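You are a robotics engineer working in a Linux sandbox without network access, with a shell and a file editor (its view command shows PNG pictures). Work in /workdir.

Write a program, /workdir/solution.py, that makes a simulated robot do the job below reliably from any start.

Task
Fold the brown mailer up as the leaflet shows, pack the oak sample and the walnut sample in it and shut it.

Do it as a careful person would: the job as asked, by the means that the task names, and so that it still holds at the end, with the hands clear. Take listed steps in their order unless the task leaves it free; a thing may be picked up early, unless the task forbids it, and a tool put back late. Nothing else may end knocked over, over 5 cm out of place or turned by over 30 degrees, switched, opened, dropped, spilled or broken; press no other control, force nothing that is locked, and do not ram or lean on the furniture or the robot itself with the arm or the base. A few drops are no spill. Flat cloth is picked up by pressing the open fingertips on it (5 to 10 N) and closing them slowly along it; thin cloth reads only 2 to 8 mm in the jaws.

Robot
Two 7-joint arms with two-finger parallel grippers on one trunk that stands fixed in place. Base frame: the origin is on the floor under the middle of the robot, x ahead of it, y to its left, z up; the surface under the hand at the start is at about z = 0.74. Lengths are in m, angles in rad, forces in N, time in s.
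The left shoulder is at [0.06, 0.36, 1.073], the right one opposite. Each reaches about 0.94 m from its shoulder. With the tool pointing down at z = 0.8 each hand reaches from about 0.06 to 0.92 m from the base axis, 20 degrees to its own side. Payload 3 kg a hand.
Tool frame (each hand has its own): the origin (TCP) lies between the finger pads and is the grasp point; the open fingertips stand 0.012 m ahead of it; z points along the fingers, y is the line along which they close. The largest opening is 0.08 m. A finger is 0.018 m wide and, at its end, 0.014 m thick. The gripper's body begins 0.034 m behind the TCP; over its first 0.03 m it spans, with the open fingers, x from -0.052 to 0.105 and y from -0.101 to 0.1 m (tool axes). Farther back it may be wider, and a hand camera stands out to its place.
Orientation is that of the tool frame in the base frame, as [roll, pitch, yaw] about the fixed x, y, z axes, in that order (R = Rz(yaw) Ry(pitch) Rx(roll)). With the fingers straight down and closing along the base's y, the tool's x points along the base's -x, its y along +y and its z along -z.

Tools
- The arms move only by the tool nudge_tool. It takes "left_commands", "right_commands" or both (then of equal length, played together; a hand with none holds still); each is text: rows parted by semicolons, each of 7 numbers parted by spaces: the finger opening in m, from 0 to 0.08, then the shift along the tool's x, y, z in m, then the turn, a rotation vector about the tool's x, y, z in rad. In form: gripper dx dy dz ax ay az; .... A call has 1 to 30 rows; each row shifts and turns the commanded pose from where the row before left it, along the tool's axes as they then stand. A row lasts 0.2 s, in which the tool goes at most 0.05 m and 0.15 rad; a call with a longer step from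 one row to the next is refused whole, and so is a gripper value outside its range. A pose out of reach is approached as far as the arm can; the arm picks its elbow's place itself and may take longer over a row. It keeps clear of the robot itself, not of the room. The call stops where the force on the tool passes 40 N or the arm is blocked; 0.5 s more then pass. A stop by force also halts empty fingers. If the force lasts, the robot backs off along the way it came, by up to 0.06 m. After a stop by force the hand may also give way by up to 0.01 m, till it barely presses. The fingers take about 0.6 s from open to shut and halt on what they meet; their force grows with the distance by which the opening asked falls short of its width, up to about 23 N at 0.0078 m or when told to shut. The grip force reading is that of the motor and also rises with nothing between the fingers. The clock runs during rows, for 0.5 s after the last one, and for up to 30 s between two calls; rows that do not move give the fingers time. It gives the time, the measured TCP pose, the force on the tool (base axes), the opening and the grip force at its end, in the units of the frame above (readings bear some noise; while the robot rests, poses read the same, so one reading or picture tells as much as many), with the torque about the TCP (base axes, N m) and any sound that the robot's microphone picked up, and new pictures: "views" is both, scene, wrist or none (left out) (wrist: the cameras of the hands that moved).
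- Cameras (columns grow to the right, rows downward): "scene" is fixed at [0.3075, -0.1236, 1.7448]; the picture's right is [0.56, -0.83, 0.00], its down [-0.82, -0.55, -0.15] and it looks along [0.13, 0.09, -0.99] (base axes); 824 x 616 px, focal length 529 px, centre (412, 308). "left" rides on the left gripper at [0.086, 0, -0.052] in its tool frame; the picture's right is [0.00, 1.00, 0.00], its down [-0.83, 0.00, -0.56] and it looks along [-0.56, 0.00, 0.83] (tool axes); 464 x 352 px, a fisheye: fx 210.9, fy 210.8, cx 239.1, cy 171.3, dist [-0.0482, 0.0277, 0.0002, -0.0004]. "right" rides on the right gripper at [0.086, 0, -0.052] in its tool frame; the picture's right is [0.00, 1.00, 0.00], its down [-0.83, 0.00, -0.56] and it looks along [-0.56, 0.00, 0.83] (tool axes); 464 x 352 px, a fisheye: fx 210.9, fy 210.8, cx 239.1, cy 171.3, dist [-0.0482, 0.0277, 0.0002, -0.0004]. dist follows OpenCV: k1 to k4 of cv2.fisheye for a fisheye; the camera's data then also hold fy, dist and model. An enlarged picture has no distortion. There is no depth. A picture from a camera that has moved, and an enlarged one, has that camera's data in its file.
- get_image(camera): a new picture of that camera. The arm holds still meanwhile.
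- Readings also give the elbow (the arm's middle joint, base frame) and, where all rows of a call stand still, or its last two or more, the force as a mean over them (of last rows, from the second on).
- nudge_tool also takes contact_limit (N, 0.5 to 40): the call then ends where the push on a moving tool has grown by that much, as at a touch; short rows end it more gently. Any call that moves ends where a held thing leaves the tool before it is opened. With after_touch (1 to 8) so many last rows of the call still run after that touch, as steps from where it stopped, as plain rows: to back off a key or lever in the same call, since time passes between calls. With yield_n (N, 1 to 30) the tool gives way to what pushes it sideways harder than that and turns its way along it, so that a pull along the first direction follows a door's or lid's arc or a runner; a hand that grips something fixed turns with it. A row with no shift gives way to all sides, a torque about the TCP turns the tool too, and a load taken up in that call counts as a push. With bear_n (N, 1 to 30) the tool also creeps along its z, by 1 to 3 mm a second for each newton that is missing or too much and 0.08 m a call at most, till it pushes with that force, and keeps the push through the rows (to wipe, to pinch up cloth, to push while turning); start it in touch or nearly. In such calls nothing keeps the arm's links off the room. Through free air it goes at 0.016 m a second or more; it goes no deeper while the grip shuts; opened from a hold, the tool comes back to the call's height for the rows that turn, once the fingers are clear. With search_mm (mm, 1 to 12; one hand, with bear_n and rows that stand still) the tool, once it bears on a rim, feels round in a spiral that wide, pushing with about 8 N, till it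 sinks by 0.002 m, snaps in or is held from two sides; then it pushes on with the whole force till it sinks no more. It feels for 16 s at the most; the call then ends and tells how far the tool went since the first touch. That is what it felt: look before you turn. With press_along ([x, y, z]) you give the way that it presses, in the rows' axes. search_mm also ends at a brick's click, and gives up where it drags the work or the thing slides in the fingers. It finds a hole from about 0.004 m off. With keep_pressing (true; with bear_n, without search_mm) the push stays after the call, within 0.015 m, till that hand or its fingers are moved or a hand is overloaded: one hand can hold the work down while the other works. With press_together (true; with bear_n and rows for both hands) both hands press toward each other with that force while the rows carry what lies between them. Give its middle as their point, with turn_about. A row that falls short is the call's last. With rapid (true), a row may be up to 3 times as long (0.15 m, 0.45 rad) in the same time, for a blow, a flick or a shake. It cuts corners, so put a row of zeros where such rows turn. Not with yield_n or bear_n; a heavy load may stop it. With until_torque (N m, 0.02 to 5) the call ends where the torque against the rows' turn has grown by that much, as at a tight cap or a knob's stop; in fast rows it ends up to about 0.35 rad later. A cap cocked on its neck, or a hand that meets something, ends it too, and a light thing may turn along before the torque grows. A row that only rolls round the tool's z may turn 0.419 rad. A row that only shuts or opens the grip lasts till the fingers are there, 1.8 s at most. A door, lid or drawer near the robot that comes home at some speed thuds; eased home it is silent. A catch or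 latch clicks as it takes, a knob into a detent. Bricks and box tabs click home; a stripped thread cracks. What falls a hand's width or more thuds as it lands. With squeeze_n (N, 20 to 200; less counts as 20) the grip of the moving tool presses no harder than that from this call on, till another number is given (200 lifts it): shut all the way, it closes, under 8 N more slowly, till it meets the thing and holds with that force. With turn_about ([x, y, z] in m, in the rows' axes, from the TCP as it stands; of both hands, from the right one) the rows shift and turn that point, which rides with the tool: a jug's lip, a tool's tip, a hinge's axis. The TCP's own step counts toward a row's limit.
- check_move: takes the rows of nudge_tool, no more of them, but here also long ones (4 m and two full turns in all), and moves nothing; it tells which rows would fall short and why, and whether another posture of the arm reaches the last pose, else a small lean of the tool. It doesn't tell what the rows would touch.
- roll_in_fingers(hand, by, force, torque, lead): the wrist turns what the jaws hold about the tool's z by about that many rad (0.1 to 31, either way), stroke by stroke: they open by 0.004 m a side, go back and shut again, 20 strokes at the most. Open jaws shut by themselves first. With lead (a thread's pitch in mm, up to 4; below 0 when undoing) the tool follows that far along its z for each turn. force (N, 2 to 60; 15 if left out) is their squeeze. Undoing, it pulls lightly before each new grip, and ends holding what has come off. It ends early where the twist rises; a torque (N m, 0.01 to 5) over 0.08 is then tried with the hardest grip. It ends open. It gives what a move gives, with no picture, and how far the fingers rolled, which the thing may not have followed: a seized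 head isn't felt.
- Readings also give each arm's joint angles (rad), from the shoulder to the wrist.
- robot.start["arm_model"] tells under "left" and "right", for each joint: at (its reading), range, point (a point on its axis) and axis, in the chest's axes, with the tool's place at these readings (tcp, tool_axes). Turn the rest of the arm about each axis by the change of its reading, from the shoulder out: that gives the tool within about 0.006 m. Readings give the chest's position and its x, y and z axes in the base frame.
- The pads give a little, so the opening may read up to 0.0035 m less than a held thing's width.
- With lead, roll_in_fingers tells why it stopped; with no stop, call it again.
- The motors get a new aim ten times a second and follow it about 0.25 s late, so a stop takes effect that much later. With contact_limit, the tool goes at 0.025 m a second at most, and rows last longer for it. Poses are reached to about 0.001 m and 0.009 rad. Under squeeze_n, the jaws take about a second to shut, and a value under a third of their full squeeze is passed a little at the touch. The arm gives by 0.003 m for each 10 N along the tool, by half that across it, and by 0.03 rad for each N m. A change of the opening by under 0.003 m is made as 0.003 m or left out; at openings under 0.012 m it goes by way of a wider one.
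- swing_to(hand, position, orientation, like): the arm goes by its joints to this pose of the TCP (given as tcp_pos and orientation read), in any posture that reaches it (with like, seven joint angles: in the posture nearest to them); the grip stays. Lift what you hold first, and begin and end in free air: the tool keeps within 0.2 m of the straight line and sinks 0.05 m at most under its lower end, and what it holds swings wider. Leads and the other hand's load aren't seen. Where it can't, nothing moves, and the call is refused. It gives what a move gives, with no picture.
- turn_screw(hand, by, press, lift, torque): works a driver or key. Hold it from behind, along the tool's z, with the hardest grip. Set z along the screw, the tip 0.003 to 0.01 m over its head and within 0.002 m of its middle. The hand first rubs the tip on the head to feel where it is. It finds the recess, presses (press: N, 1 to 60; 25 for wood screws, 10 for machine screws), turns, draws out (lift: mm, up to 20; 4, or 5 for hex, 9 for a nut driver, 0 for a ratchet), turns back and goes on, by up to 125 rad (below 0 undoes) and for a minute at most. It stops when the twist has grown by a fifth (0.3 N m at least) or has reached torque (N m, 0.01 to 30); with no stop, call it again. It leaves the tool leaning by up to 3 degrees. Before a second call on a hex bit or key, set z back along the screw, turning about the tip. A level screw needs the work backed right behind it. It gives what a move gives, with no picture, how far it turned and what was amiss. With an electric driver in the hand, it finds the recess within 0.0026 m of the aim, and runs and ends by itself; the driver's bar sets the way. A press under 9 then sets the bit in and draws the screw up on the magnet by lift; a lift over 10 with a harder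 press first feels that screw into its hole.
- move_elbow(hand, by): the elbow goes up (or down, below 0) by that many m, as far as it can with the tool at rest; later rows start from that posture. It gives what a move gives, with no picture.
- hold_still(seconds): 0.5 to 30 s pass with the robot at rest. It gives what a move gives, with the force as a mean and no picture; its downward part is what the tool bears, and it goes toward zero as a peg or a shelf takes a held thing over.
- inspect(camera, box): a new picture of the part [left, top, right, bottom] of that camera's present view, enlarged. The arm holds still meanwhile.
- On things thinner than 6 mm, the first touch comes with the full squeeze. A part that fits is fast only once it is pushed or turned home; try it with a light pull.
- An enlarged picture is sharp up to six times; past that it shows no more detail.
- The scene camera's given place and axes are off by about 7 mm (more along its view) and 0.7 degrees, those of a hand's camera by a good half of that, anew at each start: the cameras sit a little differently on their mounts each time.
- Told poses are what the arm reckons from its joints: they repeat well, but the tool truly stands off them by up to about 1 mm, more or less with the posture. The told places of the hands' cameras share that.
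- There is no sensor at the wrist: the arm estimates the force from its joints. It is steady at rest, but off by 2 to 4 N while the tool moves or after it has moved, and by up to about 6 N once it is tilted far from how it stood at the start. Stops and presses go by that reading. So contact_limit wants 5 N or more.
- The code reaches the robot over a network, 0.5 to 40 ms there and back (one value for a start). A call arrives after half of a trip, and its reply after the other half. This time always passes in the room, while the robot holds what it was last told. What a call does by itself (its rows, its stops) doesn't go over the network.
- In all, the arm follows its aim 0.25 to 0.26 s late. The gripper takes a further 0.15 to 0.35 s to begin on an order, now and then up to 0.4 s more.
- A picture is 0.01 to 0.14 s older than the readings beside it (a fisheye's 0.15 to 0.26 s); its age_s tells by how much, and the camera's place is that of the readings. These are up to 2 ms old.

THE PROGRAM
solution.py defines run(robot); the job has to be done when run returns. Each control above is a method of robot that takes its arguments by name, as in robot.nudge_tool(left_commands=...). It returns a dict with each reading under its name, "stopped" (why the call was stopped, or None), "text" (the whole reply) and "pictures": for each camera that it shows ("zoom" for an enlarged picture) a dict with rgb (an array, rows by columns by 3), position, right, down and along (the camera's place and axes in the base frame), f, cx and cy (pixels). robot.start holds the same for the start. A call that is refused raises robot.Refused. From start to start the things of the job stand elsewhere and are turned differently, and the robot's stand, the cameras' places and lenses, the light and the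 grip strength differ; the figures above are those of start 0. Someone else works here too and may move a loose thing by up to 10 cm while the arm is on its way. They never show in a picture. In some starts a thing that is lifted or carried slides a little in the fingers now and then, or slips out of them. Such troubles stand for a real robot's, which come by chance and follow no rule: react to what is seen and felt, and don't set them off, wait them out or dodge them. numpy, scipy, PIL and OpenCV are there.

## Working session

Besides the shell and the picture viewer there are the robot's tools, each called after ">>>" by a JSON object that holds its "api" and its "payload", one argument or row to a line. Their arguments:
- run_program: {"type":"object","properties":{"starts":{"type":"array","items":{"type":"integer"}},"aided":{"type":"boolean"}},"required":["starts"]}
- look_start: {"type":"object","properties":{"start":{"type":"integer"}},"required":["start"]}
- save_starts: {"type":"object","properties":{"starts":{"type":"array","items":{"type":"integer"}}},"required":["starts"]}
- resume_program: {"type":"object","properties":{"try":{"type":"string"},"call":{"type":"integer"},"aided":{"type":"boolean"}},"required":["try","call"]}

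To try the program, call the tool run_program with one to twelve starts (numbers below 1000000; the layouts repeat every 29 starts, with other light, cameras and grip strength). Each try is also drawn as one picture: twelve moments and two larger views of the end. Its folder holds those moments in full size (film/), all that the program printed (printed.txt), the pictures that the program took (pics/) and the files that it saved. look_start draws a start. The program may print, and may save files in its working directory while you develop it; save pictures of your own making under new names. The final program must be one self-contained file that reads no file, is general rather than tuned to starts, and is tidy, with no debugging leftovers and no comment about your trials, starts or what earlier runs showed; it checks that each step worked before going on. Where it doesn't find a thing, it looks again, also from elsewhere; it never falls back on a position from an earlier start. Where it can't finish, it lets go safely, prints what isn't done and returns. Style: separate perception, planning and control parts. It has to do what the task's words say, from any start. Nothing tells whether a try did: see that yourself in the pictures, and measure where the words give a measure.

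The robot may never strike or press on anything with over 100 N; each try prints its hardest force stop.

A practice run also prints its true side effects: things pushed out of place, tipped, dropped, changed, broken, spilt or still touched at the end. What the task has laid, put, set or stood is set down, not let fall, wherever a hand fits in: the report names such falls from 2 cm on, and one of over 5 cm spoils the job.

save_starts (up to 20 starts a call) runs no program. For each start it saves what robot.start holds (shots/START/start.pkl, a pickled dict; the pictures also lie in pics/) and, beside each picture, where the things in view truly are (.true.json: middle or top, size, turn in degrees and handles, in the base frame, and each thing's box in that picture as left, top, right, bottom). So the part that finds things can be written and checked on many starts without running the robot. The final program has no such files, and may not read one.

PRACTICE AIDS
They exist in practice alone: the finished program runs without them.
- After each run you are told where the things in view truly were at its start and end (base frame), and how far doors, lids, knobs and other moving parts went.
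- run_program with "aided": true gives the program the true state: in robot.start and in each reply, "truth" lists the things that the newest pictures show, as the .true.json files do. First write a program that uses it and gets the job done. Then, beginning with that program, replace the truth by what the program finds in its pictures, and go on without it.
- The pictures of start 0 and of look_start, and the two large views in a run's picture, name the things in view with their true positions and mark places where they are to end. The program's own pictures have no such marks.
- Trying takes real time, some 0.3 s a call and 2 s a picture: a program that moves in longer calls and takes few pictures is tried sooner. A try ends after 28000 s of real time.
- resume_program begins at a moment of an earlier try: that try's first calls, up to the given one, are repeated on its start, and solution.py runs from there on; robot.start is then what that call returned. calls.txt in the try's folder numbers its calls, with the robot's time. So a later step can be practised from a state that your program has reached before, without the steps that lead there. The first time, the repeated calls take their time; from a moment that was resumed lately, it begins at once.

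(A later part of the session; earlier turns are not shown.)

```bash
cd /workdir && cat src/p6_job.py
```

```text
# ======================================================================================
# The job
# ======================================================================================

ATTEMPTS = 5
SIDE_HINGES = ("outer wall", "wall top", "inner wall", "front ear", "back ear")


def word(side):
    return "right" if side > 0 else "left"


def between(poses, parts):
    """The tuples of numbers from each of these to the next, in so many parts."""
    return [pose for a, b in zip(poses, poses[1:]) for pose in np.linspace(a, b, parts + 1)[1:]]


class Job:
    """The steps of the work. Each raises Trouble unless it sees or feels that it has worked."""

    def __init__(self, robot):
        self.scene = Scene(robot)
        self.hands = Hands(robot, self.scene)
        self.rig = self.hands.rig
        self.bench = self.flat_place = self.box_place = None
        self.loose = 2                      # samples that are not yet in the mailer
        self.way_back = []                  # where the held sample can be carried to be put down again
        self.lost_at = None                 # where a sample has slipped out, in the mailer's frame
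        self.slot = -30                     # the u at which the next sample is to lie
        self.clicks_due = {}                # the count of clicks at which each side wall is locked
        self.in_doubt = []                  # hinges that are being worked

    def steps(self):
        yield "find the blank", self.feel_blank
        yield "calibrate the cameras", self.calibrate
        yield "choose where to work", self.plan_places
        yield "make room on the bench", self.make_room
        yield "lay the blank in place", self.lay_blank
        yield "fold the front wall", partial(self.fold, self.fold_front_wall, {"front wall": (82, 72)})
        yield "raise the tuck flap's edge", partial(self.fold, self.raise_tuck, {"tuck flap": (17, 9)})
        yield "fold the back wall", partial(self.fold, self.fold_back_wall, {"back wall": (85, 70)})
        for side in (1, -1):
            ears = {f"{word(side)} {end} ear": (83, 70) for end in ("back", "front")}
            yield f"fold the {word(side)} ears", partial(self.fold, partial(self.fold_ears, side), ears)
        for side in (1, -1):
            yield f"roll the {word(side)} wall in", partial(self.lock_side_wall, side)
        yield "pack the first sample", partial(self.pack_sample, 1)
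        yield "pack the second sample", partial(self.pack_sample, 0)
        for side in (1, -1):
            wing = {f"{word(side)} wing": (88, 76)}
            yield f"fold the {word(side)} wing", partial(self.fold, partial(self.fold_wing, side), wing)
        yield "shut the lid", partial(self.fold, self.shut_lid, {"lid": (91, 85)})

    def run(self):
        steps = list(self.steps())
        for index, (title, step) in enumerate(steps):
            if not self.attempt(title, step):
                print("Not done:", "; ".join(title for title, _ in steps[index:]))
                return
        print("The samples are packed and the mailer is shut.")

    def attempt(self, title, step):
        for _ in range(ATTEMPTS):
            try:
                step()
                self.in_doubt = []
                return True
            except Trouble as trouble:
                print(f"Could not {title}: {trouble}")
                self.recover()
        return False

    def recover(self):
        """Let go, get clear and see how things stand."""
        for _ in range(2):
            try:
                self.put_back()
                self.hands.back_off()
                self.survey(0)
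                return
            except Trouble as trouble:
                print(f"While getting clear: {trouble}")

    # ---------------------------------------------------------------- looking and checking

    def look_from(self, ways):
        self.hands.go_to(ways)
        return self.scene.look()

    def survey(self, samples):
        """Find the mailer and so many samples, from as many lookouts as that takes."""
        views = []
        for ways in LOOKOUTS:
            views += self.look_from(ways)
            if self.scene.find_mailer(views, self.in_doubt) and self.scene.find_samples(views, samples):
                return views
        raise Trouble("the mailer or a sample is nowhere to be seen")

    def look_again(self, tolerance=8):
        """With the hands about to touch it, see just where the mailer is."""
        before = self.scene.mailer.frame
        if not self.scene.follow_mailer(self.scene.look()) or before.distance(self.scene.mailer.frame) > tolerance:
            raise Trouble("the mailer has moved")

    def confirm(self, folds):
        """Stand clear, and see that each hinge has at least its angle: hinge -> (usual, least)."""
        self.hands.stand_clear()
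        self.scene.expect({hinge: usual for hinge, (usual, _) in folds.items()})
        views = self.scene.look()
        self.scene.follow_mailer(views)
        self.scene.read(views, *folds)
        if not self.scene.follow_mailer(views):
            raise Trouble("the mailer does not look as it should")
        for hinge in self.scene.lacking(folds):
            raise Trouble(f"the {hinge} stands at {self.scene.mailer.angle(hinge):.0f} degrees")

    def fold(self, motion, folds):
        """Carry out the motion and check the folds, unless these are already made."""
        if self.scene.lacking(folds):
            motion()
            self.confirm(folds)

    def feel_blank(self):
        """Find the blank, and touch it to learn the bench's height."""
        self.survey(0)
        touch = Way(self.scene.mailer.frame.point(BLANK_MIDDLE + CARD * Z), leaning(0, 0, 180), 0)
        self.hands.go_to((touch.up(SAFE_HEIGHT), LOOKOUTS[1][1]))
        self.rig.move({"left": [touch.up(25)]})
        if not self.rig.feel("left", touch.up(-25), 2):
            raise Trouble("the fingertips did not meet the blank")
        self.scene.set_height(self.rig.measured("left").tip[2] - CARD)
        self.rig.move({"left": [touch.up(250)]})
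        self.look_again(25)

    def calibrate(self):
        """Look at the blank from all round, to learn how the cameras sit on their mounts."""
        middle = self.scene.mailer.frame.point(BLANK_MIDDLE)
        frame = Frame(vec(*middle[:2].clip((430, 20), (520, 150)), middle[2]), -90)
        poses = [[frame.out(way.on_side(side)) for side in (-1, 1)] for way in CALIBRATION_POSES]
        self.hands.go_to(poses[0])
        views = []
        for ways in poses:
            self.rig.move({hand: [way] * 4 for hand, way in zip(HANDS, ways)})
            views += self.scene.look()
        learn_shift(views[::2])
        learn_shift(views[1::2])
        if not self.scene.follow_mailer(views, calibrate=True):
            raise Trouble("the mailer has moved")

    # ---------------------------------------------------------------- placing the work

    def plan_places(self):
        views = [view for ways in LOOKOUTS[:0:-1] for view in self.look_from(ways)] + self.survey(self.loose)
        self.bench = Bench(views, [self.scene.mailer, *self.scene.samples])
        self.flat_place = choose_place(self.bench, self.scene.samples, FLAT_SITE)
        self.box_place = choose_place(self.bench, self.scene.samples, BOX_SITE)

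    def is_near(self, place, distance, angle):
        off = place_of(self.scene.mailer.frame) - place
        return np.linalg.norm(off[:2]) < distance and abs(wrap(off[2])) < angle

    def route(self):
        start = place_of(self.scene.mailer.frame)
        return choose_route(self.bench, self.scene.samples, start, self.flat_place)

    def make_room(self):
        """Set aside the samples that lie where the blank or the hands will go."""
        for _ in range(self.loose + 1):
            if len(self.scene.samples) < self.loose:
                self.survey(self.loose)
            work_area = (swept(BLANK, self.route()) | swept(FLAT_SITE.low, [self.flat_place])
                         | swept(BOX_SITE.low, np.linspace(self.flat_place, self.box_place, 8)))
            in_the_way = [sample for sample in self.scene.samples if sample_room(sample)[work_area].min() < 12]
            if not in_the_way:
                return
            self.set_aside(min(in_the_way, key=lambda sample: sample.frame.origin[1]), work_area)
        raise Trouble("a sample is still in the way")

    def set_aside(self, sample, work_area):
        others = [other for other in self.scene.samples if other is not sample]
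        spot = choose_parking(self.bench, sample, others, work_area)
        offset = GRIP_OFFSET * (stretch(sample.frame.origin) > EASY_REACH)
        grip = self.pick_up(sample, offset)
        down = grip._replace(tip=spot + offset * unit(grip.axes[:, 0] * (1, 1, 0)) + GRIP_HEIGHT * Z)
        self.carry([grip.up(8), grip.up(24), down.up(24)], 20)
        self.set_down(down)

    def lay_blank(self):
        """Slide and turn the flat blank to its place, stroke by stroke."""
        for _ in range(8):
            if self.is_near(self.flat_place, 15, 4):
                return
            self.shove()
            self.survey(0)
        raise Trouble("the blank does not follow the fingers")

    def shove(self):
        corners, cameras, route = choose_stroke(self.bench, self.route())

        def paths(places, clearance, z=0):
            return {hand: [frame_at(place, self.scene.height).out(nook_pose(corner, camera, clearance).up(z))
                           for place in places] for hand, corner, camera in zip(HANDS, corners, cameras)}

        for hand, path in paths(route[::10], 15).items():
            self.hands.swing(hand, path[0].up(250), path)
        self.rig.move(paths(route[:1], 15, 14))
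        self.look_again()
        self.rig.move(paths(route[:1], 15), step=2.5)
        self.rig.move(paths(route, 3), step=9)
        self.scene.mailer = self.scene.mailer.at(frame_at(route[-1], self.scene.height))
        self.rig.move(paths(route[-1:], 8), step=5)
        self.rig.move(paths(route[-1:], 8, 30), step=15)

    def keep_at(self, place, tolerance=22):
        """Carry the mailer to this place by its front wall, unless it is about there."""
        if self.is_near(place, tolerance, 6):
            return
        grip = wall_grip(45, 33, 85, 0, 36)
        self.hands.give_way(max(place[1], self.scene.mailer.frame.origin[1]))
        self.hands.enter(1, [grip.shifted(0, -45, 80), grip.shifted(0, -45, 50)], later=[grip])
        self.look_again()
        self.hands.move([grip.shifted(0, -4, 42), grip], step=15)
        self.hands.move([grip.grip(0)] * 4)
        start = place_of(self.scene.mailer.frame)
        way = vec(*(place - start)[:2], wrap(place[2] - start[2]))
        frames = [frame_at(start + share * way, self.scene.height) for share in (1 - cos(span(0, 180, 15))) / 2]
        self.rig.move({"right": [frame.out(grip.grip(0)) for frame in frames]}, step=15, carrying=True)
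        self.scene.mailer = self.scene.mailer.at(frames[-1])
        self.rig.release("right", grip.gap)
        self.hands.move([grip.shifted(0, -5, 42), grip.shifted(0, -50, 70)])
        self.hands.stand_clear()
        if not self.scene.follow_mailer(self.scene.look()):
            raise Trouble("the mailer did not come along")

    # ---------------------------------------------------------------- folding

    def fold_front_wall(self):
        if self.scene.mailer.angle("front wall") < 30:
            self.lay_blank()
        hands, start = self.hands, front_lip(0, -7)
        hands.enter(1, [start.up(40), start.up(9)], [BASE_HOLD.up(40), BASE_HOLD.up(9)],
                    [front_push(angle) for angle in (50, 100, 148)], elbow=.5)
        self.look_again()
        self.in_doubt = ["front wall"]
        hands.press(BASE_HOLD, 24)
        hands.move([start.up(2), start.up(-.8)], [None, hands.here(hands.holder).shifted(v=-2)], step=2)
        hands.move([front_lip(0, 4).up(-.8)], step=3)
        hands.move([front_lip(a, ramp(a, (0, 15), (4, 5.5))) for a in span(0, 33, 3)], step=3)
        hands.move([*(front_lip(a, 3 + a / 15) for a in span(29, 13, 4)), front_lip(10, -7), front_push(0, -7).up(2)],
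                   step=4)
        hands.move([front_push(a, 5, ramp(a, (10, 50), (8, 6))) for a in span(10, 130, 5)], step=5)
        hands.move([front_push(a) for a in span(133, 148, 2)], step=3)
        self.rig.wait(7)
        hands.move([*(front_push(a, 3, 7) for a in span(130, 72, 15)), front_push(68, -8, 7)], step=12)
        hands.move(hold=[BASE_HOLD.up(20)])

    def raise_tuck(self):
        """Bend the tuck flap up a little, so that a finger can get under it."""
        self.keep_at(self.flat_place)
        hands, start, hold = self.hands, tuck_lip(0, -7), side_hold(60, 170, 60)
        hands.enter(-1, [start.shifted(0, -40, 100), start.shifted(0, -15, 40), start.up(9)], [hold.up(40), hold.up(9)],
                    elbow=.3)
        self.look_again()
        self.in_doubt = ["tuck flap"]
        hands.press(hold, 24)
        hands.move([start.up(2), start.up(-.8)], [None, hands.here(hands.holder).shifted(v=2)], step=2)
        hands.move([tuck_lip(0, 4).up(-.8)], step=3)
        hands.move([tuck_lip(a, ramp(a, (0, 15), (4, 5.5))) for a in span(0, 45, 3)], step=3)
        end = tuck_lip(14, -7)
        hands.move([*(tuck_lip(a, 3 + a / 20) for a in span(41, 17, 4)), end], step=4)
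        hands.move([end.up(20), end.shifted(0, -20, 80)], [hold.up(10), hold.up(90)])

    def fold_back_wall(self):
        self.keep_at(self.flat_place)
        hands, start, hold = self.hands, back_hook(0, -8), side_hold(175)
        hands.enter(-1, [start.shifted(0, -30, 100), start.up(45), start.up(9)], [hold.up(40), hold.up(9)],
                    [back_pinch(24), back_pinch(108), back_pinch(58), *map(back_push, (36, 100, 148))], elbow=.5)
        self.look_again()
        self.in_doubt = ["back wall", "lid", "tuck flap"]
        hands.press(hold, 27)
        hands.move([start], step=2)
        hands.move([back_hook(a, 2) for a in (0, 1, 2, 3, 5)], step=4)
        hands.move([back_hook(a, ramp(a, (5, 12), (2, 0)), ramp(a, (5, 20), (11, 15)), ramp(a, (7, 20), (36, 14)))
                    for a in (7, 9, 11, 13, 15, 18, 21, 24)], step=10)
        hands.move([back_pinch(24, 14)] + [back_pinch(24)] * 3)
        if self.rig.width(hands.worker) < 1:
            raise Trouble("the tuck flap is not between the jaws")
        hands.move([back_pinch(a) for a in span(27, 108, 4)], step=18)
        hands.move([back_pinch(a) for a in span(100, 58, 7)], step=30)
        hands.move([back_pinch(58, 30)] * 3 + [back_pinch(58, 30).up(45)])
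        hands.move([back_push(36, -20).up(80), back_push(36, -20)])
        hands.move([back_push(a) for a in span(40, 100, 5)], step=15)
        hands.move([back_push(a) for a in span(104, 132, 4)], step=12)
        hands.move([back_push(a) for a in span(134, 148, 2)], step=4)
        self.rig.wait(8)
        hands.move([*(back_push(a) for a in span(143, 84, 8)), back_push(84).shifted(0, 10, 50)], step=25)
        hands.move(hold=[hold.up(25)])
        self.scene.expect({"lid": 13, "tuck flap": 2})

    def fold_ears(self, side):
        self.keep_at(self.box_place)
        hands, start, hold = self.hands, back_ear(0).shifted(v=11), side_hold(172)
        hands.enter(side, [start.shifted(60, 0, 40), start.shifted(60, 0, 10)], [hold.up(40), hold.up(9)],
                    [*map(back_ear, (0, 45, 90, 146)), front_ear(0), front_ear(148)])
        self.look_again()
        self.in_doubt = [f"{word(side)} back ear", f"{word(side)} front ear"]
        hands.press(hold, 27)
        hands.move([start.shifted(25), start, *(back_ear(a) for a in span(0, 90, 7.5))], step=15)
        hands.move([back_ear(a) for a in span(100, 146, 8)], step=10)
        self.rig.wait(6)
        start, turned = front_ear(0).shifted(v=-14), back_ear(90)
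        hands.move([back_ear(130), back_ear(110), turned, turned.shifted(18), turned.shifted(18, -15, 50),
                    start.up(55), start, front_ear(0)], step=25)
        hands.move([front_ear(a) for a in span(7.5, 148, 7.5)], step=10)
        self.rig.wait(6)
        hands.move([*(front_ear(a) for a in span(135, 75, 15)),
                    front_ear(75).shifted(15), front_ear(70).shifted(20, 0, 50)], step=20)
        hands.move([front_ear(70).shifted(100, 0, 100)], [hold.up(20)])

    def enter_at_wall(self, side, u, lean, work, later):
        """Bring the worker to the start of its path, and hold the front wall with the other hand."""
        grip = wall_grip(u, 37, 89, lean, 30).on_side(-1)
        near = grip.back(50).shifted(v=-45)
        self.hands.enter(side, work, [near.up(30), near], later)
        self.look_again()
        self.hands.take_wall(grip)

    def lock_side_wall(self, side):
        if self.rig.clicks < self.clicks_due.setdefault(side, self.rig.clicks + 2):
            self.roll_side_wall(side)
        self.in_doubt = []
        self.scene.expect({f"{word(side)} {name}": 90 for name in SIDE_HINGES})
        self.scene.expect({"front wall": 89, "back wall": 88 if side > 0 else 90, "lid": 9})
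        self.confirm({})

    def roll_side_wall(self, side):
        self.keep_at(self.box_place)
        hands, start = self.hands, side_lip(0, -8)
        outer, top, inner = self.in_doubt = [f"{word(side)} {name}" for name in SIDE_HINGES[:3]]
        later = [start, *map(side_lift, (15, 50, 90)), straddle(90, 23, 0)]
        if side > 0:
            self.enter_at_wall(side, 45, 22, [lid_nudge(115).up(45)], later)
            self.straighten_back_wall()
            hands.move([start.up(150), start.up(30), start.up(9)])
        else:
            self.enter_at_wall(side, 45, 22, [start.up(40), start.up(9)], later)
        hands.move([start.up(2), start.up(-.8)], step=2)
        hands.move([side_lip(0, 6).up(-.8)], step=3)
        hands.move([side_lip(a, ramp(a, (15, 50), (6, 2))) for a in span(0, 56, 3)], step=4)
        hands.move([*(side_lip(a, 1) for a in span(50, 26, 6)), side_lip(22, -10), side_lift(0).shifted(14)], step=6)
        hands.move([side_lift(a) for a in span(0, 40, 3)], step=7)
        hands.move([side_lift(a) for a in span(44, 90, 4)], step=12)
        self.scene.expect({outer: 72, top: 55, inner: 12})
        self.scene.read(self.scene.look([hands.worker]), outer)
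        if self.scene.mailer.angle(outer) < 50:
            raise Trouble("the side wall did not come up")
        hands.move([side_roll(a) for a in span(50, 90, 10)], step=10)
        hands.move([straddle(78, 58, 60), straddle(78, 50, 60)], step=6)
        hands.move([straddle(96 - gap / 2, z, gap)
                    for z, gap in ((46, 50), (40, 50), (35, 44), (30, 44), (26, 38), (22, 38))], step=6)
        hands.move([straddle(95 - gap / 2, 22, gap) for gap in (30, 30, 22, 22, 14, 14)])
        self.scene.expect({outer: 90, top: 78, inner: 100, "back wall": 87, "front wall": 89})
        self.seat_side_wall(side)
        hands.leave_wall()

    def straighten_back_wall(self):
        """Push the upright lid forward, so that the back ears lie level under the side walls."""
        self.hands.move([lid_nudge(115), lid_nudge(80)], step=20)
        self.hands.move([lid_nudge(42)], step=8)
        self.hands.move([lid_nudge(60), lid_nudge(70).up(45), lid_nudge(70).shifted(170, 0, 45)])

    def seat_side_wall(self, side):
        """Squeeze the double wall to bring its tabs into their slots; then ease the grip and push them home."""
        goal = self.clicks_due[side]
        for dwell in (2, 4, 8, 8):
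            self.bear_on_side_wall(0, dwell, goal)
            self.bear_on_side_wall(12, 2)
            if self.rig.clicks >= goal:
                break
        self.hands.move([straddle(90, 23, 30)] * 3 + [straddle(90, 120, 30)])
        if self.rig.clicks < goal:
            raise Trouble("the tabs did not click")

    def bear_on_side_wall(self, gap, dwell, clicks=np.inf):
        """Push down astride the double wall with about 25 N, or only till so many clicks are heard."""
        hands, rig, z = self.hands, self.rig, 23
        hands.move([straddle(90, z, gap)] * 5)
        idle = rig.lift_force(hands.worker)
        while z > 4 and rig.clicks < clicks and rig.lift_force(hands.worker) - idle < 23:
            z -= min(4, (28 + idle - rig.lift_force(hands.worker)) / STIFFNESS)
            hands.move([straddle(90, z, gap)], step=2)
        rig.wait(dwell)
        hands.move([straddle(90, 21, gap)], step=4)
        rig.release(hands.worker, 12)

    def fold_wing(self, side):
        self.keep_at(self.box_place)
        hands, start = self.hands, wing_push(0, 22)
        self.enter_at_wall(side, 5, 10, [start.back(50).up(30), start.back(50)], [*map(wing_push, (0, 90, 153))])
        self.in_doubt = [f"{word(side)} wing"]
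        hands.move([start.back(40), start, wing_push(0)], step=20)
        hands.move([wing_push(a) for a in span(4, 153, 5)], step=6)
        self.rig.wait(7)
        hands.move([*(wing_push(a) for a in span(147, 76, 8)), wing_push(76).back(45)], step=12)
        hands.leave_wall()

    def shut_lid(self):
        self.keep_at(self.box_place)
        hands, start = self.hands, tuck_press(9, 0)
        hands.enter(1, [start.up(50), start.up(30), start.up(8)],
                    [BACK_STOP.shifted(*shift) for shift in ((-70, 30, 80), (-15, 20, 15), (0, 8, 0))],
                    [tuck_fork(35, 115, 0, 35), lid_press(69), lid_press(93)], elbow=.6)
        self.look_again()
        self.in_doubt = ["lid", "tuck flap"]
        hands.move(hold=[BACK_STOP], step=4)

        def crease(angle):
            return tuck_press(ramp(angle, (0, 8, 20, 70), (9, 12, 14, 16)), angle)

        hands.move([start.up(5), start.up(-1.5)], step=2)
        hands.move([crease(a).up(-1.5) for a in span(4, 118, 4)], step=6)
        self.rig.wait(5)
        hands.move([*(crease(a) for a in span(112, 58, 8)), crease(58).up(15)], step=12)
        forks = [(13, 68, 0, 50), (16, 76, 0, 48), (20, 88, 0, 46), (27, 100, 0, 42), (35, 115, 0, 35),
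                 (45, 115, 11, 35), (55, 115, 21, 35), (61, 115, 27, 35), (68, 115, 32, 35)]
        hands.move([tuck_fork(*forks[0]).up(25), tuck_fork(*forks[0]).up(8)])
        hands.move([tuck_fork(*fork) for fork in between(forks, 3)], step=6)
        hands.move([lid_press(69, gap) for gap in (42, 48, 54, 60, 66, 66)])
        hands.move([lid_press(a) for a in span(71, 93, 2)], step=4)
        self.rig.wait(5)
        hands.move([lid_press(90).up(10), lid_press(90).up(150)],
                   [BACK_STOP.shifted(v=10), BACK_STOP.shifted(-100, 40, 100)], step=20)
        self.scene.expect({"tuck flap": 89})

    # ---------------------------------------------------------------- the samples

    def pick_up(self, sample, offset):
        """Shut the right hand's jaws on a sample, and give that pose."""
        grip = sample_grip(sample.frame, None, offset)
        self.hands.assign(1)
        self.hands.swing("right", grip.up(SAFE_HEIGHT - 40), [grip], .5)
        self.scene.samples = []
        for z, tolerance in ((130, 25), (45, 12), (16, 12)):
            self.rig.move({"right": [grip.up(z)]}, step=30)
            before, sample = sample, follow(sample, self.scene.look(["right"]))
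            if not sample or before.frame.distance(sample.frame) > tolerance:
                raise Trouble("the sample has moved")
            grip = sample_grip(sample.frame, grip, offset)
        self.rig.move({"right": [grip.up(16)]})
        if self.rig.feel("right", grip, 5):
            raise Trouble("a finger came down on something")
        self.rig.set_gap("right", 0)
        if not self.holds_sample():
            raise Trouble("the sample is not between the jaws")
        self.way_back = [grip.grip(0)]
        return grip.grip(0)

    def holds_sample(self):
        return 46 < self.rig.width("right") < 52 and self.rig.aim["right"].gap == 0

    def carry(self, ways, step=25):
        """Carry the held sample through poses in the base frame."""
        self.way_back += self.rig.rows({"right": ways}, step)["right"]
        self.rig.move({"right": ways}, step, carrying=True)
        if not self.holds_sample():
            raise Trouble("the sample has slipped out")

    def set_down(self, way):
        self.rig.feel("right", way, 5, carrying=True)
        self.way_back = []
        self.rig.release("right", 64)
        self.rig.move({"right": [self.rig.aim["right"].up(30)]}, step=15)

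    def put_back(self):
        """Carry a sample that is still held back to where it lay, by the way that it came."""
        ways, self.way_back, tip = self.way_back, [], self.rig.measured("right").tip
        if ways and self.holds_sample():
            reached = np.argmin([np.linalg.norm(way.tip - tip) for way in ways])
            self.rig.move({"right": [*ways[reached:0:-1], ways[0].up(10)]}, carrying=True)
            self.set_down(ways[0])
        elif ways:
            self.lost_at = self.scene.mailer.frame.local(tip)

    def choose_sample(self):
        """The sample nearest to the box, within easy reach and with the box out of the hand's way."""
        for _ in range(3):
            self.survey(self.loose)
            frame = self.scene.mailer.frame
            sample = min(self.scene.samples, key=lambda found: found.frame.distance(frame))
            outline = self.hands.arms["right"].outline(sample_grip(sample.frame), .5)
            place = choose_packing_place(self.bench, self.scene.samples, outline, frame)
            if not self.is_near(place, 12, 6):
                self.keep_at(place, 0)
            elif not NEAR_REACH < stretch(sample.frame.origin) < FAR_REACH:
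                self.set_aside(sample, swept(BOX_SITE.low, [place]))
            else:
                return sample
        raise Trouble("the sample lies too close to the mailer")

    def measure_grip(self, views):
        """How far the held sample's middle is from where it should be, in the mailer's frame."""
        hand = self.rig.measured("right")
        middle = hand.tip - GRIP_OFFSET * hand.axes[:, 0] * (1, 1, 0) - GRIP_HEIGHT * Z
        usual = Frame(middle, self.scene.mailer.frame.yaw + 90)
        seen = follow(Thing(SAMPLE, usual), views)
        if not seen or seen.frame.distance(usual) > 12:
            raise Trouble("the sample has slid in the jaws")
        return (seen.frame.origin - usual.origin) @ self.scene.mailer.frame.axes

    def pack_sample(self, remaining):
        if self.lost_at is not None and abs(self.lost_at[:2]).max() < 140:
            self.trace_sample()
        self.lost_at = None
        if self.loose > remaining:
            self.insert(self.choose_sample())
        self.confirm({})

    def trace_sample(self):
        """A sample that slipped out over the mailer is inside, unless it shows when the mailer is drawn aside."""
        self.keep_at(place_of(self.scene.mailer.frame) + (0, 60, 0), 0)
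        views = [view for ways in LOOKOUTS[::-1] for view in self.look_from(ways)]
        if not self.scene.find_samples(views, self.loose):
            self.loose, self.slot = self.loose - 1, -30 * np.sign(self.lost_at[0])

    def insert(self, sample):
        hands, u = self.hands, self.slot

        def spots(*places):
            return [hands.placed(sample_carry(*place)) for place in places]

        hands.give_way(self.scene.mailer.frame.origin[1])
        grip = self.pick_up(sample, GRIP_OFFSET)
        self.carry([grip.up(8), grip.up(CARRY_HEIGHT - GRIP_HEIGHT)], 15)
        out = hands.here("right").shifted(max(255 - hands.here("right").tip[0], 0))
        self.carry([hands.placed(out), *spots((255, -50, CARRY_HEIGHT), (215, -50, CARRY_HEIGHT))])
        self.look_again(25)
        v = -25 - self.measure_grip(self.scene.look(["right"]))[1]
        self.carry(spots((190, v - 12, 84), (160, v - 10, 84), (100, v - 1, 84), (u, v, 84)), 30)
        self.rig.feel("right", *spots((u, v, 24)), 6, carrying=True)
        z = hands.here("right").tip[2]
        if z > 42:
            self.slot = -u
            raise Trouble("the sample came down on something")
        self.carry(spots((u, v + 8, z - 1.5)), 8)
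        self.way_back, self.loose, self.slot = [], self.loose - 1, -u
        self.rig.release("right", 56)
        hands.move([sample_carry(u, -22, 70, 56), sample_carry(u, -70, 130, 56)], step=25)


def run(robot):
    Job(robot).run()
```

```bash
cd /workdir && cat src/p4_places.py src/p5_control.py
```

```text
# ======================================================================================
# Planning: where on the bench to work
# ======================================================================================

class Bench:
    """Maps of how far each cell lies inside the bench's edges, and how far from any fixed obstacle."""

    def __init__(self, views, things):
        z = things[0].frame.origin[2]
        bare = cv2.morphologyEx(np.uint8(bare_bench(views, z)), cv2.MORPH_OPEN, np.ones((3, 3), np.uint8)) > 0
        free = np.any([bare, *(footprint(thing, 20) for thing in things)], 0)
        _, blobs, sizes, _ = cv2.connectedComponentsWithStats(np.uint8(~free))
        labels = cv2.connectedComponents(np.uint8(free | (sizes[blobs, cv2.CC_STAT_AREA] < 15)))[1]
        free = labels == labels[map_cells(things[0].frame.origin)]
        top = self.hull(free & bare)
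        toward_robot = top.copy()
        toward_robot[0, abs(MAP_Y) < 150] = True
        self.inside = self.depth(top)
        self.room = self.depth(free | ((self.inside < 15) & ((self.inside > -45) | self.hull(toward_robot))))

    @staticmethod
    def hull(mask):
        filled = np.zeros(mask.shape, np.uint8)
        return cv2.fillConvexPoly(filled, cv2.convexHull(cv2.findNonZero(np.uint8(mask))), 1) > 0

    @staticmethod
    def depth(mask):
        inner, outer = (cv2.distanceTransform(np.uint8(m), cv2.DIST_L2, 5) for m in (mask, ~mask))
        return (inner - outer) * CELL


def placed_at(points, places):
    """Where the mailer-frame points lie, for each of the places (x, y, yaw)."""
    places = np.asarray(places, float)[..., None, :]
    u, v = np.asarray(points, float)[:, :2].T
    c, s = cos(places[..., 2]), sin(places[..., 2])
    return np.stack([places[..., 0] + c * u - s * v, places[..., 1] + s * u + c * v], -1)


def both_sides(*points):
    return np.array([(side * u, v) for u, v in points for side in (-1, 1)], float)


class Site(NamedTuple):
    """What a part of the work needs of its place, as points in the mailer's frame."""
    best: tuple             # the x, y and yaw that suit the arms, and how far each may stray
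    slack: tuple
    borne: np.ndarray       # these must be over the bench
    low: np.ndarray         # these must be clear of the samples
    wide: np.ndarray        # and these too of all else
    far: list               # the left arm and the right must reach these


BLANK = Thing(MAILER, Frame(np.zeros(3), 0)).rim()[::4, :2]
BLANK_MIDDLE = vec(0, 50, 0)
BOX_OUTLINE = both_sides((97, -60), (97, 0), (97, 60), (32, -60), (32, 60))
FLAT_SITE = Site(best=(420, 100, -88), slack=(70, 50, 9),
                 borne=both_sides((185, 0), (185, 60), (85, -80), (60, 300)),
                 low=np.r_[BLANK, both_sides((45, 315), (75, -165))],
                 wide=np.r_[both_sides((0, 350), (45, 350)), [(290, -25), (290, 25)]],
                 far=[(0, 305), (70, 135)])
BOX_SITE = Site(best=(520, 60, -90), slack=(35, 55, 8),
                borne=both_sides((185, -55), (185, 55)),
                low=np.r_[BLANK[abs(BLANK[:, 1]) < 60],
                          both_sides((262, 0), (200, 110), (200, -110), (180, 180), (90, 180))],
                wide=np.r_[both_sides((290, -30), (290, 30), (345, -25), (345, 25)), [(-150, 205), (-70, 205)]],
                far=[(-70, 140), (40, 90)])


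def shortfall(field, points, places, margin):
    return np.maximum(margin - field[map_cells(placed_at(points, places))].min(-1), 0)


def sample_room(sample):
    return Bench.depth(~footprint(sample))


def choose_place(bench, samples, site):
    """The x, y and yaw that best suit the arms, the bench and the samples."""
    places = lattice(range(330, 640, 10), range(-80, 260, 10), range(-104, -55, 4)).reshape(-1, 3)
    cost = (((places - site.best) / site.slack) ** 2).sum(1)
    cost += (shortfall(bench.inside, site.borne, places, 5) / 3) ** 2
    cost += (shortfall(bench.room, np.r_[site.low, site.wide], places, 15) / 3) ** 2
    reach = np.linalg.norm(placed_at(site.far, places) - SHOULDERS, axis=-1)
    cost += (np.maximum(reach - EASY_REACH, 0) ** 2).sum(1) / 9
    for sample in samples:
        cost += .7 * (shortfall(sample_room(sample), site.low, places, 20) > 0)
    return places[cost.argmin()]


OPEN_BOX = np.array([(97, -60, 60, 65), (133, 35, 65, 168), (82, 20, 62, 232)])     # parts: right, front, back, top


def choose_packing_place(bench, samples, hand_outline, start):
    """The nearest place for the open box at which the hand can take a sample and draw it out to the right."""
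    places = place_of(start) + lattice(range(-100, 101, 10), range(0, 101, 10), [0]).reshape(-1, 3)
    shifts = (places - place_of(start)) @ start.axes
    u, v, z = np.moveaxis(start.local(hand_outline) - shifts[:, None], -1, 0)[..., None]
    right, front, back, top = OPEN_BOX.T
    overlap = np.where(z < top, np.min([right - u, v - front, back - v], 0), -np.inf).max((1, 2))
    cost = np.linalg.norm(shifts, axis=1) + 10 * np.maximum(overlap + 18, 0)
    cost += 10 * (shortfall(bench.inside, BOX_OUTLINE, places, 5) + shortfall(bench.room, BOX_OUTLINE, places, 40))
    for sample in samples:
        cost += 10 * shortfall(sample_room(sample), BOX_OUTLINE, places, 10)
    return places[cost.argmin()]


def place_of(frame):
    return vec(*frame.origin[:2], frame.yaw)


def frame_at(place, z):
    return Frame(vec(*place[:2], z), place[2])


def slide(corners, step):
    """Places along a route through the corners, on which the blank's middle goes in straight lines."""
    def middle(yaw):
        return vec(*(rotation(Z, yaw) @ BLANK_MIDDLE)[:2], 0)

    spots, route = [corner + middle(corner[2]) for corner in corners], [corners[0]]
    for a, b in zip(spots, spots[1:]):
        count = int((np.linalg.norm((b - a)[:2]) + 3 * abs(b - a)[2]) / step) + 2
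        route += [spot - middle(spot[2]) for spot in np.linspace(a, b, count)[1:]]
    return np.array(route)


CAGES = [np.array([(side * u, v), (-side * 141.6, -57.6)])[::order]     # opposite inner corners, left hand's first
         for u, v in ((141.6, 57.6), (82.4, 220)) for side in (-1, 1) for order in (-1, 1)]


def can_cage(corners, route):
    """At which places of the route the arms reach these corners and keep clear of each other."""
    rays = placed_at(corners, route) - SHOULDERS
    reach = np.linalg.norm(rays, axis=-1)
    arms = SHOULDERS[:, None] + rays[:, :, None] * np.linspace(.3, 1, 8)[:, None]
    apart = np.linalg.norm(arms[:, 0, :, None] - arms[:, 1, None], axis=-1).min((1, 2))
    return (apart > 175) & (reach.min(1) > 280) & (reach.max(1) < 775)


def choose_route(bench, samples, start, goal):
    """A route for the flat blank: straight, or with the turn made at a better spot."""
    turn = wrap(goal[2] - start[2])
    options = []
    for yaw in [start[2] + turn] + [start[2] + turn - 360 * np.sign(turn)] * int(abs(turn) > 135):
        end = vec(*goal[:2], yaw)
        options.append([start, end])
        for spot in lattice(range(340, 640, 20), range(0, 300, 30)).reshape(-1, 2):
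            ends = [vec(*spot - (rotation(Z, a) @ BLANK_MIDDLE)[:2], a) for a in (start[2], yaw)]
            options.append([start, *ends, end])
    rooms = [sample_room(sample) for sample in samples]

    def cost(corners):
        route = slide(corners, 20)
        lack = shortfall(bench.room, BLANK, route, 15) + shortfall(bench.inside, [BLANK_MIDDLE], route, 120)
        caged = np.array([can_cage(cage, route) for cage in CAGES])
        gaps = (~(caged[:, 1:] & caged[:, :-1]).any(0)).sum()
        return (len(route) + (lack ** 2).sum() + 300 * gaps
                + sum(25 * shortfall(room, BLANK, route, 15).any() for room in rooms))

    return slide(min(options, key=cost), 8)


def choose_stroke(bench, route):
    """The cage that goes farthest along the route, the side for each hand's camera, and that part of the route.

    A cage with room all round for the grippers' bodies is preferred.
    """
    for room in (120, 90, 0):
        usable = [can_cage(cage, route) & (shortfall(bench.room, cage, route, room) == 0) for cage in CAGES]
        counts = [np.argmin([*along, False]) for along in usable]
        if max(counts) >= min(len(route), 8):
            break
    corners, route = CAGES[np.argmax(counts)], route[:max(counts)]
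    if len(route) < 2:
        raise Trouble("the blank lies out of reach")
    midway = route[len(route) // 2]
    rays = placed_at(corners, midway) - SHOULDERS
    cameras = np.degrees(np.arctan2(rays[:, 1], rays[:, 0])) + (135, 225) - midway[2]
    return corners, np.rint(cameras / 90) * 90, route


def swept(points, places):
    mask = np.zeros((len(MAP_X), len(MAP_Y)), bool)
    mask[map_cells(placed_at(points, places))] = True
    return mask


def choose_parking(bench, sample, others, work_area):
    """The nearest spot at the right that is clear of the work, with a free way to it."""
    points = map_points(sample.frame.origin[2])
    lack = [85 - Bench.depth(~work_area), 80 - bench.room, 60 - bench.inside, points[..., 1],
            stretch(points) - EASY_REACH + 15, NEAR_REACH + 20 - stretch(points), 340 - points[..., 0],
            *(85 - sample_room(other) for other in others)]
    way = sample.frame.origin + np.linspace(0, 1, 8)[1:, None, None, None] * (points - sample.frame.origin)
    lack.append(55 - bench.room[map_cells(way)].min(0))
    cost = np.linalg.norm(points - sample.frame.origin, axis=-1) + (np.maximum(lack, 0) ** 2).sum(0)
    cost += 3 * np.maximum(125 - bench.room, 0)
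    return points[np.unravel_index(cost.argmin(), cost.shape)]


# ======================================================================================
# Planning: the arms' postures
# ======================================================================================

class Arm:
    """The kinematics of one arm."""

    def __init__(self, start, hand):
        model, chest = start["arm_model"][hand], np.array(start["chest axes"])
        self.side = -1 if hand == "left" else 1
        self.zero, self.limits = np.array(model["at"]), np.array(model["range"])
        self.pivots = (np.array(model["point"]) @ chest + start["chest position"]) * 1000
        self.axes = unit(np.array(model["axis"]) @ chest)
        self.tool = Rotation.from_matrix((np.array(model["tool_axes"]) @ chest).T).as_matrix()
        self.tip = (np.array(model["tcp"]) @ chest + start["chest position"]) * 1000 + TIP * self.tool[:, 2]

    def forward(self, joints):
        """The fingertips' place, the tool's axes, and the joints' pivots and axes."""
        turn, shift, pivots, axes = np.eye(3), np.zeros(3), [], []
        for pivot, axis, angle in zip(self.pivots, self.axes, np.degrees(joints - self.zero)):
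            pivots.append(turn @ pivot + shift)
            axes.append(turn @ axis)
            turn = turn @ rotation(axis, angle)
            shift = pivots[-1] - turn @ pivot
        return turn @ self.tip + shift, turn @ self.tool, np.array(pivots), np.array(axes)

    def track(self, way, joints, like=None):
        """The joints that reach the pose by the least motion, or nearest to like, and the error left."""
        for count in range(60):
            tip, tool, pivots, axes = self.forward(joints)
            error = np.r_[way.tip - tip, 300 * tool @ turn_between(tool, way.axes)]
            jacobian = np.r_[np.cross(axes, tip - pivots).T, 300 * axes.T]
            inverse = jacobian.T @ np.linalg.inv(jacobian @ jacobian.T + 10 * np.eye(6))
            step = inverse @ error
            if like is not None and count < 50:
                step += (np.eye(7) - inverse @ jacobian) @ (vec(.3, .1, .3, .1, .5, .1, 0) * (like - joints))
            elif abs(error).max() < .05:
                break
            joints = np.clip(joints + step * .3 / max(abs(step).max(), .3), *self.limits.T)
        return joints, np.linalg.norm(error)

    def posture(self, way, elbow):
        """The joints for a pose, with the elbow swung outward by about so many rad."""
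        wrist = way.tip - 212 * way.axes[:, 2] - self.pivots[0]
        azimuth = self.side * np.arctan2(wrist[1], wrist[0])
        roll, middle = azimuth - self.side * np.arctan2(-way.axes[1, 0], -way.axes[0, 0]), self.limits[6].mean()
        like = vec(azimuth - elbow, .3, elbow, 2.2, 0, .7, middle + wrap(roll - middle, 2 * np.pi))
        return self.track(way, like, like)[0]

    def outline(self, way, elbow):
        """Points round the hand and the wrist, at the height of their undersides, for an upright hand."""
        _, _, pivots, axes = self.forward(self.posture(way, elbow))
        ring = np.array([58 * heading(azimuth) - 50 * Z for azimuth in range(0, 360, 30)])
        hubs = pivots[4] + np.array([0 * Z, 90 * axes[5], 60 * unit(pivots[3] - pivots[4])])
        body = np.array([(x, side * y, -46) for side in (-1, 1)
                         for x, y in ((-52, 25), (-21, 101), (21, 101), (60, 50), (105, 22))])
        return np.vstack([way.tip + body @ way.axes.T, *(hub + ring for hub in hubs)])

    def prepare(self, entry, ways, elbow):
        """The joints at the entry pose from which the ways can be followed, well off the joints' ends."""
        def trial(change):
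            first = joints = self.posture(ways[0], elbow + change)
            merit = .12
            for way in ways:
                joints, error = self.track(way, joints)
                merit = min(merit, abs(joints[:, None] - self.limits).min() - (error > 1) * error / 50)
            return merit - .05 * abs(change), first

        merit, joints = trial(0)
        if merit < .12:
            joints = max((trial(change) for change in (0, -.2, .2, -.4, .4, -.6)), key=lambda found: found[0])[1]
        for share in np.linspace(0, 1, 8)[1:]:
            joints = self.track(entry._replace(tip=ways[0].tip + share * (entry.tip - ways[0].tip)), joints)[0]
        return joints


# ======================================================================================
# Control
# ======================================================================================

STIFFNESS = 3.3                             # N for each mm by which a hand is held off its aim
SAFE_HEIGHT = 320                           # over the bench, and clear of the upright lid


class Rig:
    """Moves the hands through poses in the base frame."""

    def __init__(self, robot):
        self.robot, self.reading, self.clicks = robot, robot.start, 0
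        self.aim = {hand: self.measured(hand) for hand in HANDS}

    def measured(self, hand):
        return hand_pose(self.reading, hand)

    def width(self, hand):
        return self.measured(hand).gap

    def lift_force(self, hand):
        return self.reading[hand + "_force"][2]

    def settle(self, hand):
        """After a stop, a swing or a release, the robot goes on from where the hand stands."""
        self.aim[hand] = self.measured(hand).grip(self.aim[hand].gap)

    def call(self, control, **arguments):
        try:
            self.reading = control(**arguments)
        except self.robot.Refused as refusal:
            raise Trouble(f"the robot refused: {refusal}")
        sounds = [line for line in self.reading["text"].splitlines() if line.startswith("heard")]
        self.clicks += sum(line.count("click") for line in sounds)
        return self.reading["stopped"]

    def rows(self, paths, step):
        """The paths cut into rows of equal count; None in a path, or its end, holds that hand still."""
        rows = {hand: [self.aim[hand]] for hand in paths}
        for index in range(max(map(len, paths.values()))):
            legs = {}
            for hand, path in paths.items():
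                a = rows[hand][-1]
                b = path[index] if index < len(path) and path[index] is not None else a
                legs[hand] = a, b, turn_between(a.axes, b.axes)
            count = max(max(np.linalg.norm(b.back(TIP).tip - a.back(TIP).tip) / step, np.linalg.norm(turn) / .135)
                        for a, b, turn in legs.values())
            for hand, (a, b, turn) in legs.items():
                for share in np.linspace(0, 1, max(int(np.ceil(count - 1e-6)), 1) + 1)[1:]:
                    axes = a.axes @ Rotation.from_rotvec(turn * share).as_matrix()
                    rows[hand].append(Way(a.tip + share * (b.tip - a.tip), axes, b.gap))
        return {hand: ways[1:] for hand, ways in rows.items()}

    def commands(self, hand, ways):
        lines = []
        for a, b in zip([self.aim[hand], *ways], ways):
            shift = (b.back(TIP).tip - a.back(TIP).tip) @ a.axes
            lines.append(" ".join(f"{x:.6f}" for x in (b.gap / 1000, *shift / 1000, *turn_between(a.axes, b.axes))))
        return ";".join(lines)

    def move(self, paths, step=40, carrying=False, roughly=False, **options):
        """Follow the paths, by at most step a row; roughly, they may fall short.

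        Slow work goes on after a single jolt, and, unless carrying, after a card has slipped out of the jaws.
        """
        rows, jolted = self.rows(paths, step), False
        while any(rows.values()):
            stop = self.call(self.robot.nudge_tool, **options,
                             **{hand + "_commands": self.commands(hand, ways[:30]) for hand, ways in rows.items()})
            if stop:
                rest = self.take_up(rows, stop)
                close = all(np.linalg.norm(ways[0].tip - self.aim[hand].tip) < 20 for hand, ways in rest.items())
                if "passed its limit" in stop and close and not jolted:
                    jolted = True
                elif carrying or "left the tool" not in stop:
                    raise Trouble(stop)
                rows = self.rows(rest, 40)
                continue
            for hand, ways in rows.items():
                self.aim[hand], rows[hand] = ways[:30][-1], ways[30:]
            if "out of reach" in self.reading["text"]:
                for hand in rows:
                    self.settle(hand)
                if roughly:
                    return
                raise Trouble("a pose was out of reach")

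    def take_up(self, rows, stop):
        """Aim at where a stop has left the hands, and give what remains of their paths."""
        done = int(stop.split("row")[1].split()[0].strip(":,")) - 1 if "row" in stop else 0
        rest = {hand: rows[hand][done:] if hand in rows else [self.aim[hand]] for hand in HANDS}
        self.aim = {hand: self.measured(hand).grip(ways[0].gap) for hand, ways in rest.items()}
        return rest

    def set_gap(self, hand, gap):
        self.move({hand: [self.aim[hand].grip(gap)] * 4})

    def release(self, hand, gap):
        self.set_gap(hand, gap)
        self.settle(hand)

    def swing(self, hand, way, joints):
        stop = self.call(self.robot.swing_to, hand=hand, position=(way.back(TIP).tip / 1000).tolist(),
                         orientation=Rotation.from_matrix(way.axes).as_euler("xyz").tolist(), like=joints.tolist())
        self.settle(hand)
        if stop:
            raise Trouble(stop)

    def press(self, hand, way, force):
        """Come down slowly from just above the pose till the fingertips push with this force."""
        idle, depth = self.lift_force(hand), force / STIFFNESS
        self.move({hand: [way.up(-depth)]}, step=2)
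        felt = self.lift_force(hand) - idle
        if felt < 1:
            raise Trouble("the fingers met nothing")
        if felt < force - 4:
            self.move({hand: [way.up(-depth - (force - felt) / STIFFNESS)]}, step=2)

    def feel(self, hand, way, step, **options):
        """Go toward the pose, but no farther than to a touch. Tells whether there was one."""
        try:
            self.move({hand: [way]}, step, contact_limit=8, **options)
        except Trouble as stop:
            if "as much as was asked" not in str(stop):
                raise
            return True
        return False

    def wait(self, seconds):
        self.call(self.robot.hold_still, seconds=seconds)


class Hands:
    """Moves a working hand and a holding one in the mailer's frame.

    All poses are written for a worker on the right, and mirrored when the left hand works.
    """

    def __init__(self, robot, scene):
        self.rig, self.scene = Rig(robot), scene
        self.arms = {hand: Arm(robot.start, hand) for hand in HANDS}
        self.on_wall = False
        self.assign(1)

    def assign(self, side):
        self.side = side
        self.holder, self.worker = HANDS[::side]

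    def placed(self, way):
        return self.scene.mailer.frame.out(way.on_side(self.side))

    def here(self, hand):
        return self.scene.mailer.frame.into(self.rig.aim[hand]).on_side(self.side)

    def move(self, work=(), hold=(), step=40, **options):
        paths = {self.worker: work, self.holder: hold}
        self.rig.move({hand: [way and self.placed(way) for way in path] for hand, path in paths.items() if path},
                      step, **options)

    def swing(self, hand, way, later=(), elbow=.3):
        """Swing to a pose in the base frame, in a posture that suits the later ones."""
        self.rig.swing(hand, way, self.arms[hand].prepare(way, later or [way], elbow))

    def lift(self, z):
        """Both hands go straight up to this height over the bench."""
        paths = {hand: [aim.up(self.scene.height + z - aim.tip[2])] for hand, aim in self.rig.aim.items()
                 if aim.tip[2] < self.scene.height + z - 20}
        if paths:
            self.rig.move(paths, roughly=True)

    def go_to(self, ways):
        """Both hands swing to poses in the base frame, first the one that makes room for the other."""
        self.lift(SAFE_HEIGHT)
        left_first = ways[0].tip[1] - self.rig.aim["right"].tip[1] > self.rig.aim["left"].tip[1] - ways[1].tip[1]
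        for hand, way in list(zip(HANDS, ways))[::1 if left_first else -1]:
            if np.linalg.norm(way.tip - self.rig.aim[hand].tip) > 10:
                self.swing(hand, way)

    def give_way(self, y):
        """The left hand looks on from well to the left of this y, so that the right one can work alone."""
        self.lift(SAFE_HEIGHT)
        self.go_to((lookout(430, y + 300), self.rig.aim["right"]))

    def aside(self, hand, way):
        """The pose high over this one, and out at the hand's own side of the mailer."""
        side, (u, v, z) = 1 if hand == self.worker else -1, way.tip
        return way._replace(tip=vec(side * max(side * u, 190), v, max(z, SAFE_HEIGHT)))

    def stand_clear(self):
        paths = {}
        for hand in HANDS:
            way = self.here(hand)
            aside = self.aside(hand, way)
            if np.linalg.norm(aside.tip - way.tip) > 20:
                paths[hand] = [way.up(aside.tip[2] - way.tip[2]), aside]
        if paths:
            self.move(paths.get(self.worker), paths.get(self.holder), roughly=True)

    def enter(self, side, work=(), hold=(), later=(), elbow=.8):
        """Swing the hands into their postures out at the sides, and follow the paths in from there."""
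        self.assign(side)
        self.stand_clear()
        for hand, path, ahead in ((self.worker, work, later), (self.holder, hold, ())):
            if path:
                ways = [self.placed(way) for way in (path[-1], *ahead)]
                self.swing(hand, self.placed(self.aside(hand, path[0])), ways, elbow)
        self.move(work, hold)

    def press(self, way, force):
        self.rig.press(self.holder, self.placed(way), force)

    def take_wall(self, grip):
        """The holder shuts its jaws on the front wall and pushes the mailer down on the bench."""
        self.move(hold=[grip.back(38).shifted(v=-6), grip], step=15)
        self.on_wall, grip = True, grip.grip(0)
        self.move(hold=[grip] * 4)
        if not 1 < self.rig.width(self.holder) < 8:
            raise Trouble("the front wall is not between the jaws")
        self.move(hold=[grip.up(-2), grip.up(-5)], step=2)

    def leave_wall(self):
        self.rig.settle(self.holder)
        self.rig.release(self.holder, 70)
        self.on_wall, way = False, self.here(self.holder).shifted(v=-26)
        self.move(hold=[way, way.back(36), way.back(45).shifted(v=-44)], step=20)

    def back_off(self):
        """Let go of whatever is held, and draw both hands back along their fingers."""
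        for hand in (self.worker, self.holder):
            self.rig.settle(hand)
            if hand == self.holder and self.on_wall:
                self.leave_wall()
            elif self.here(hand).tip[2] < SAFE_HEIGHT - 60:
                if self.rig.width(hand) > self.rig.aim[hand].gap + 1:
                    self.rig.release(hand, min(self.rig.width(hand) + 12, 80))
                self.rig.move({hand: [self.rig.aim[hand].back(55)]}, step=15, roughly=True)
```

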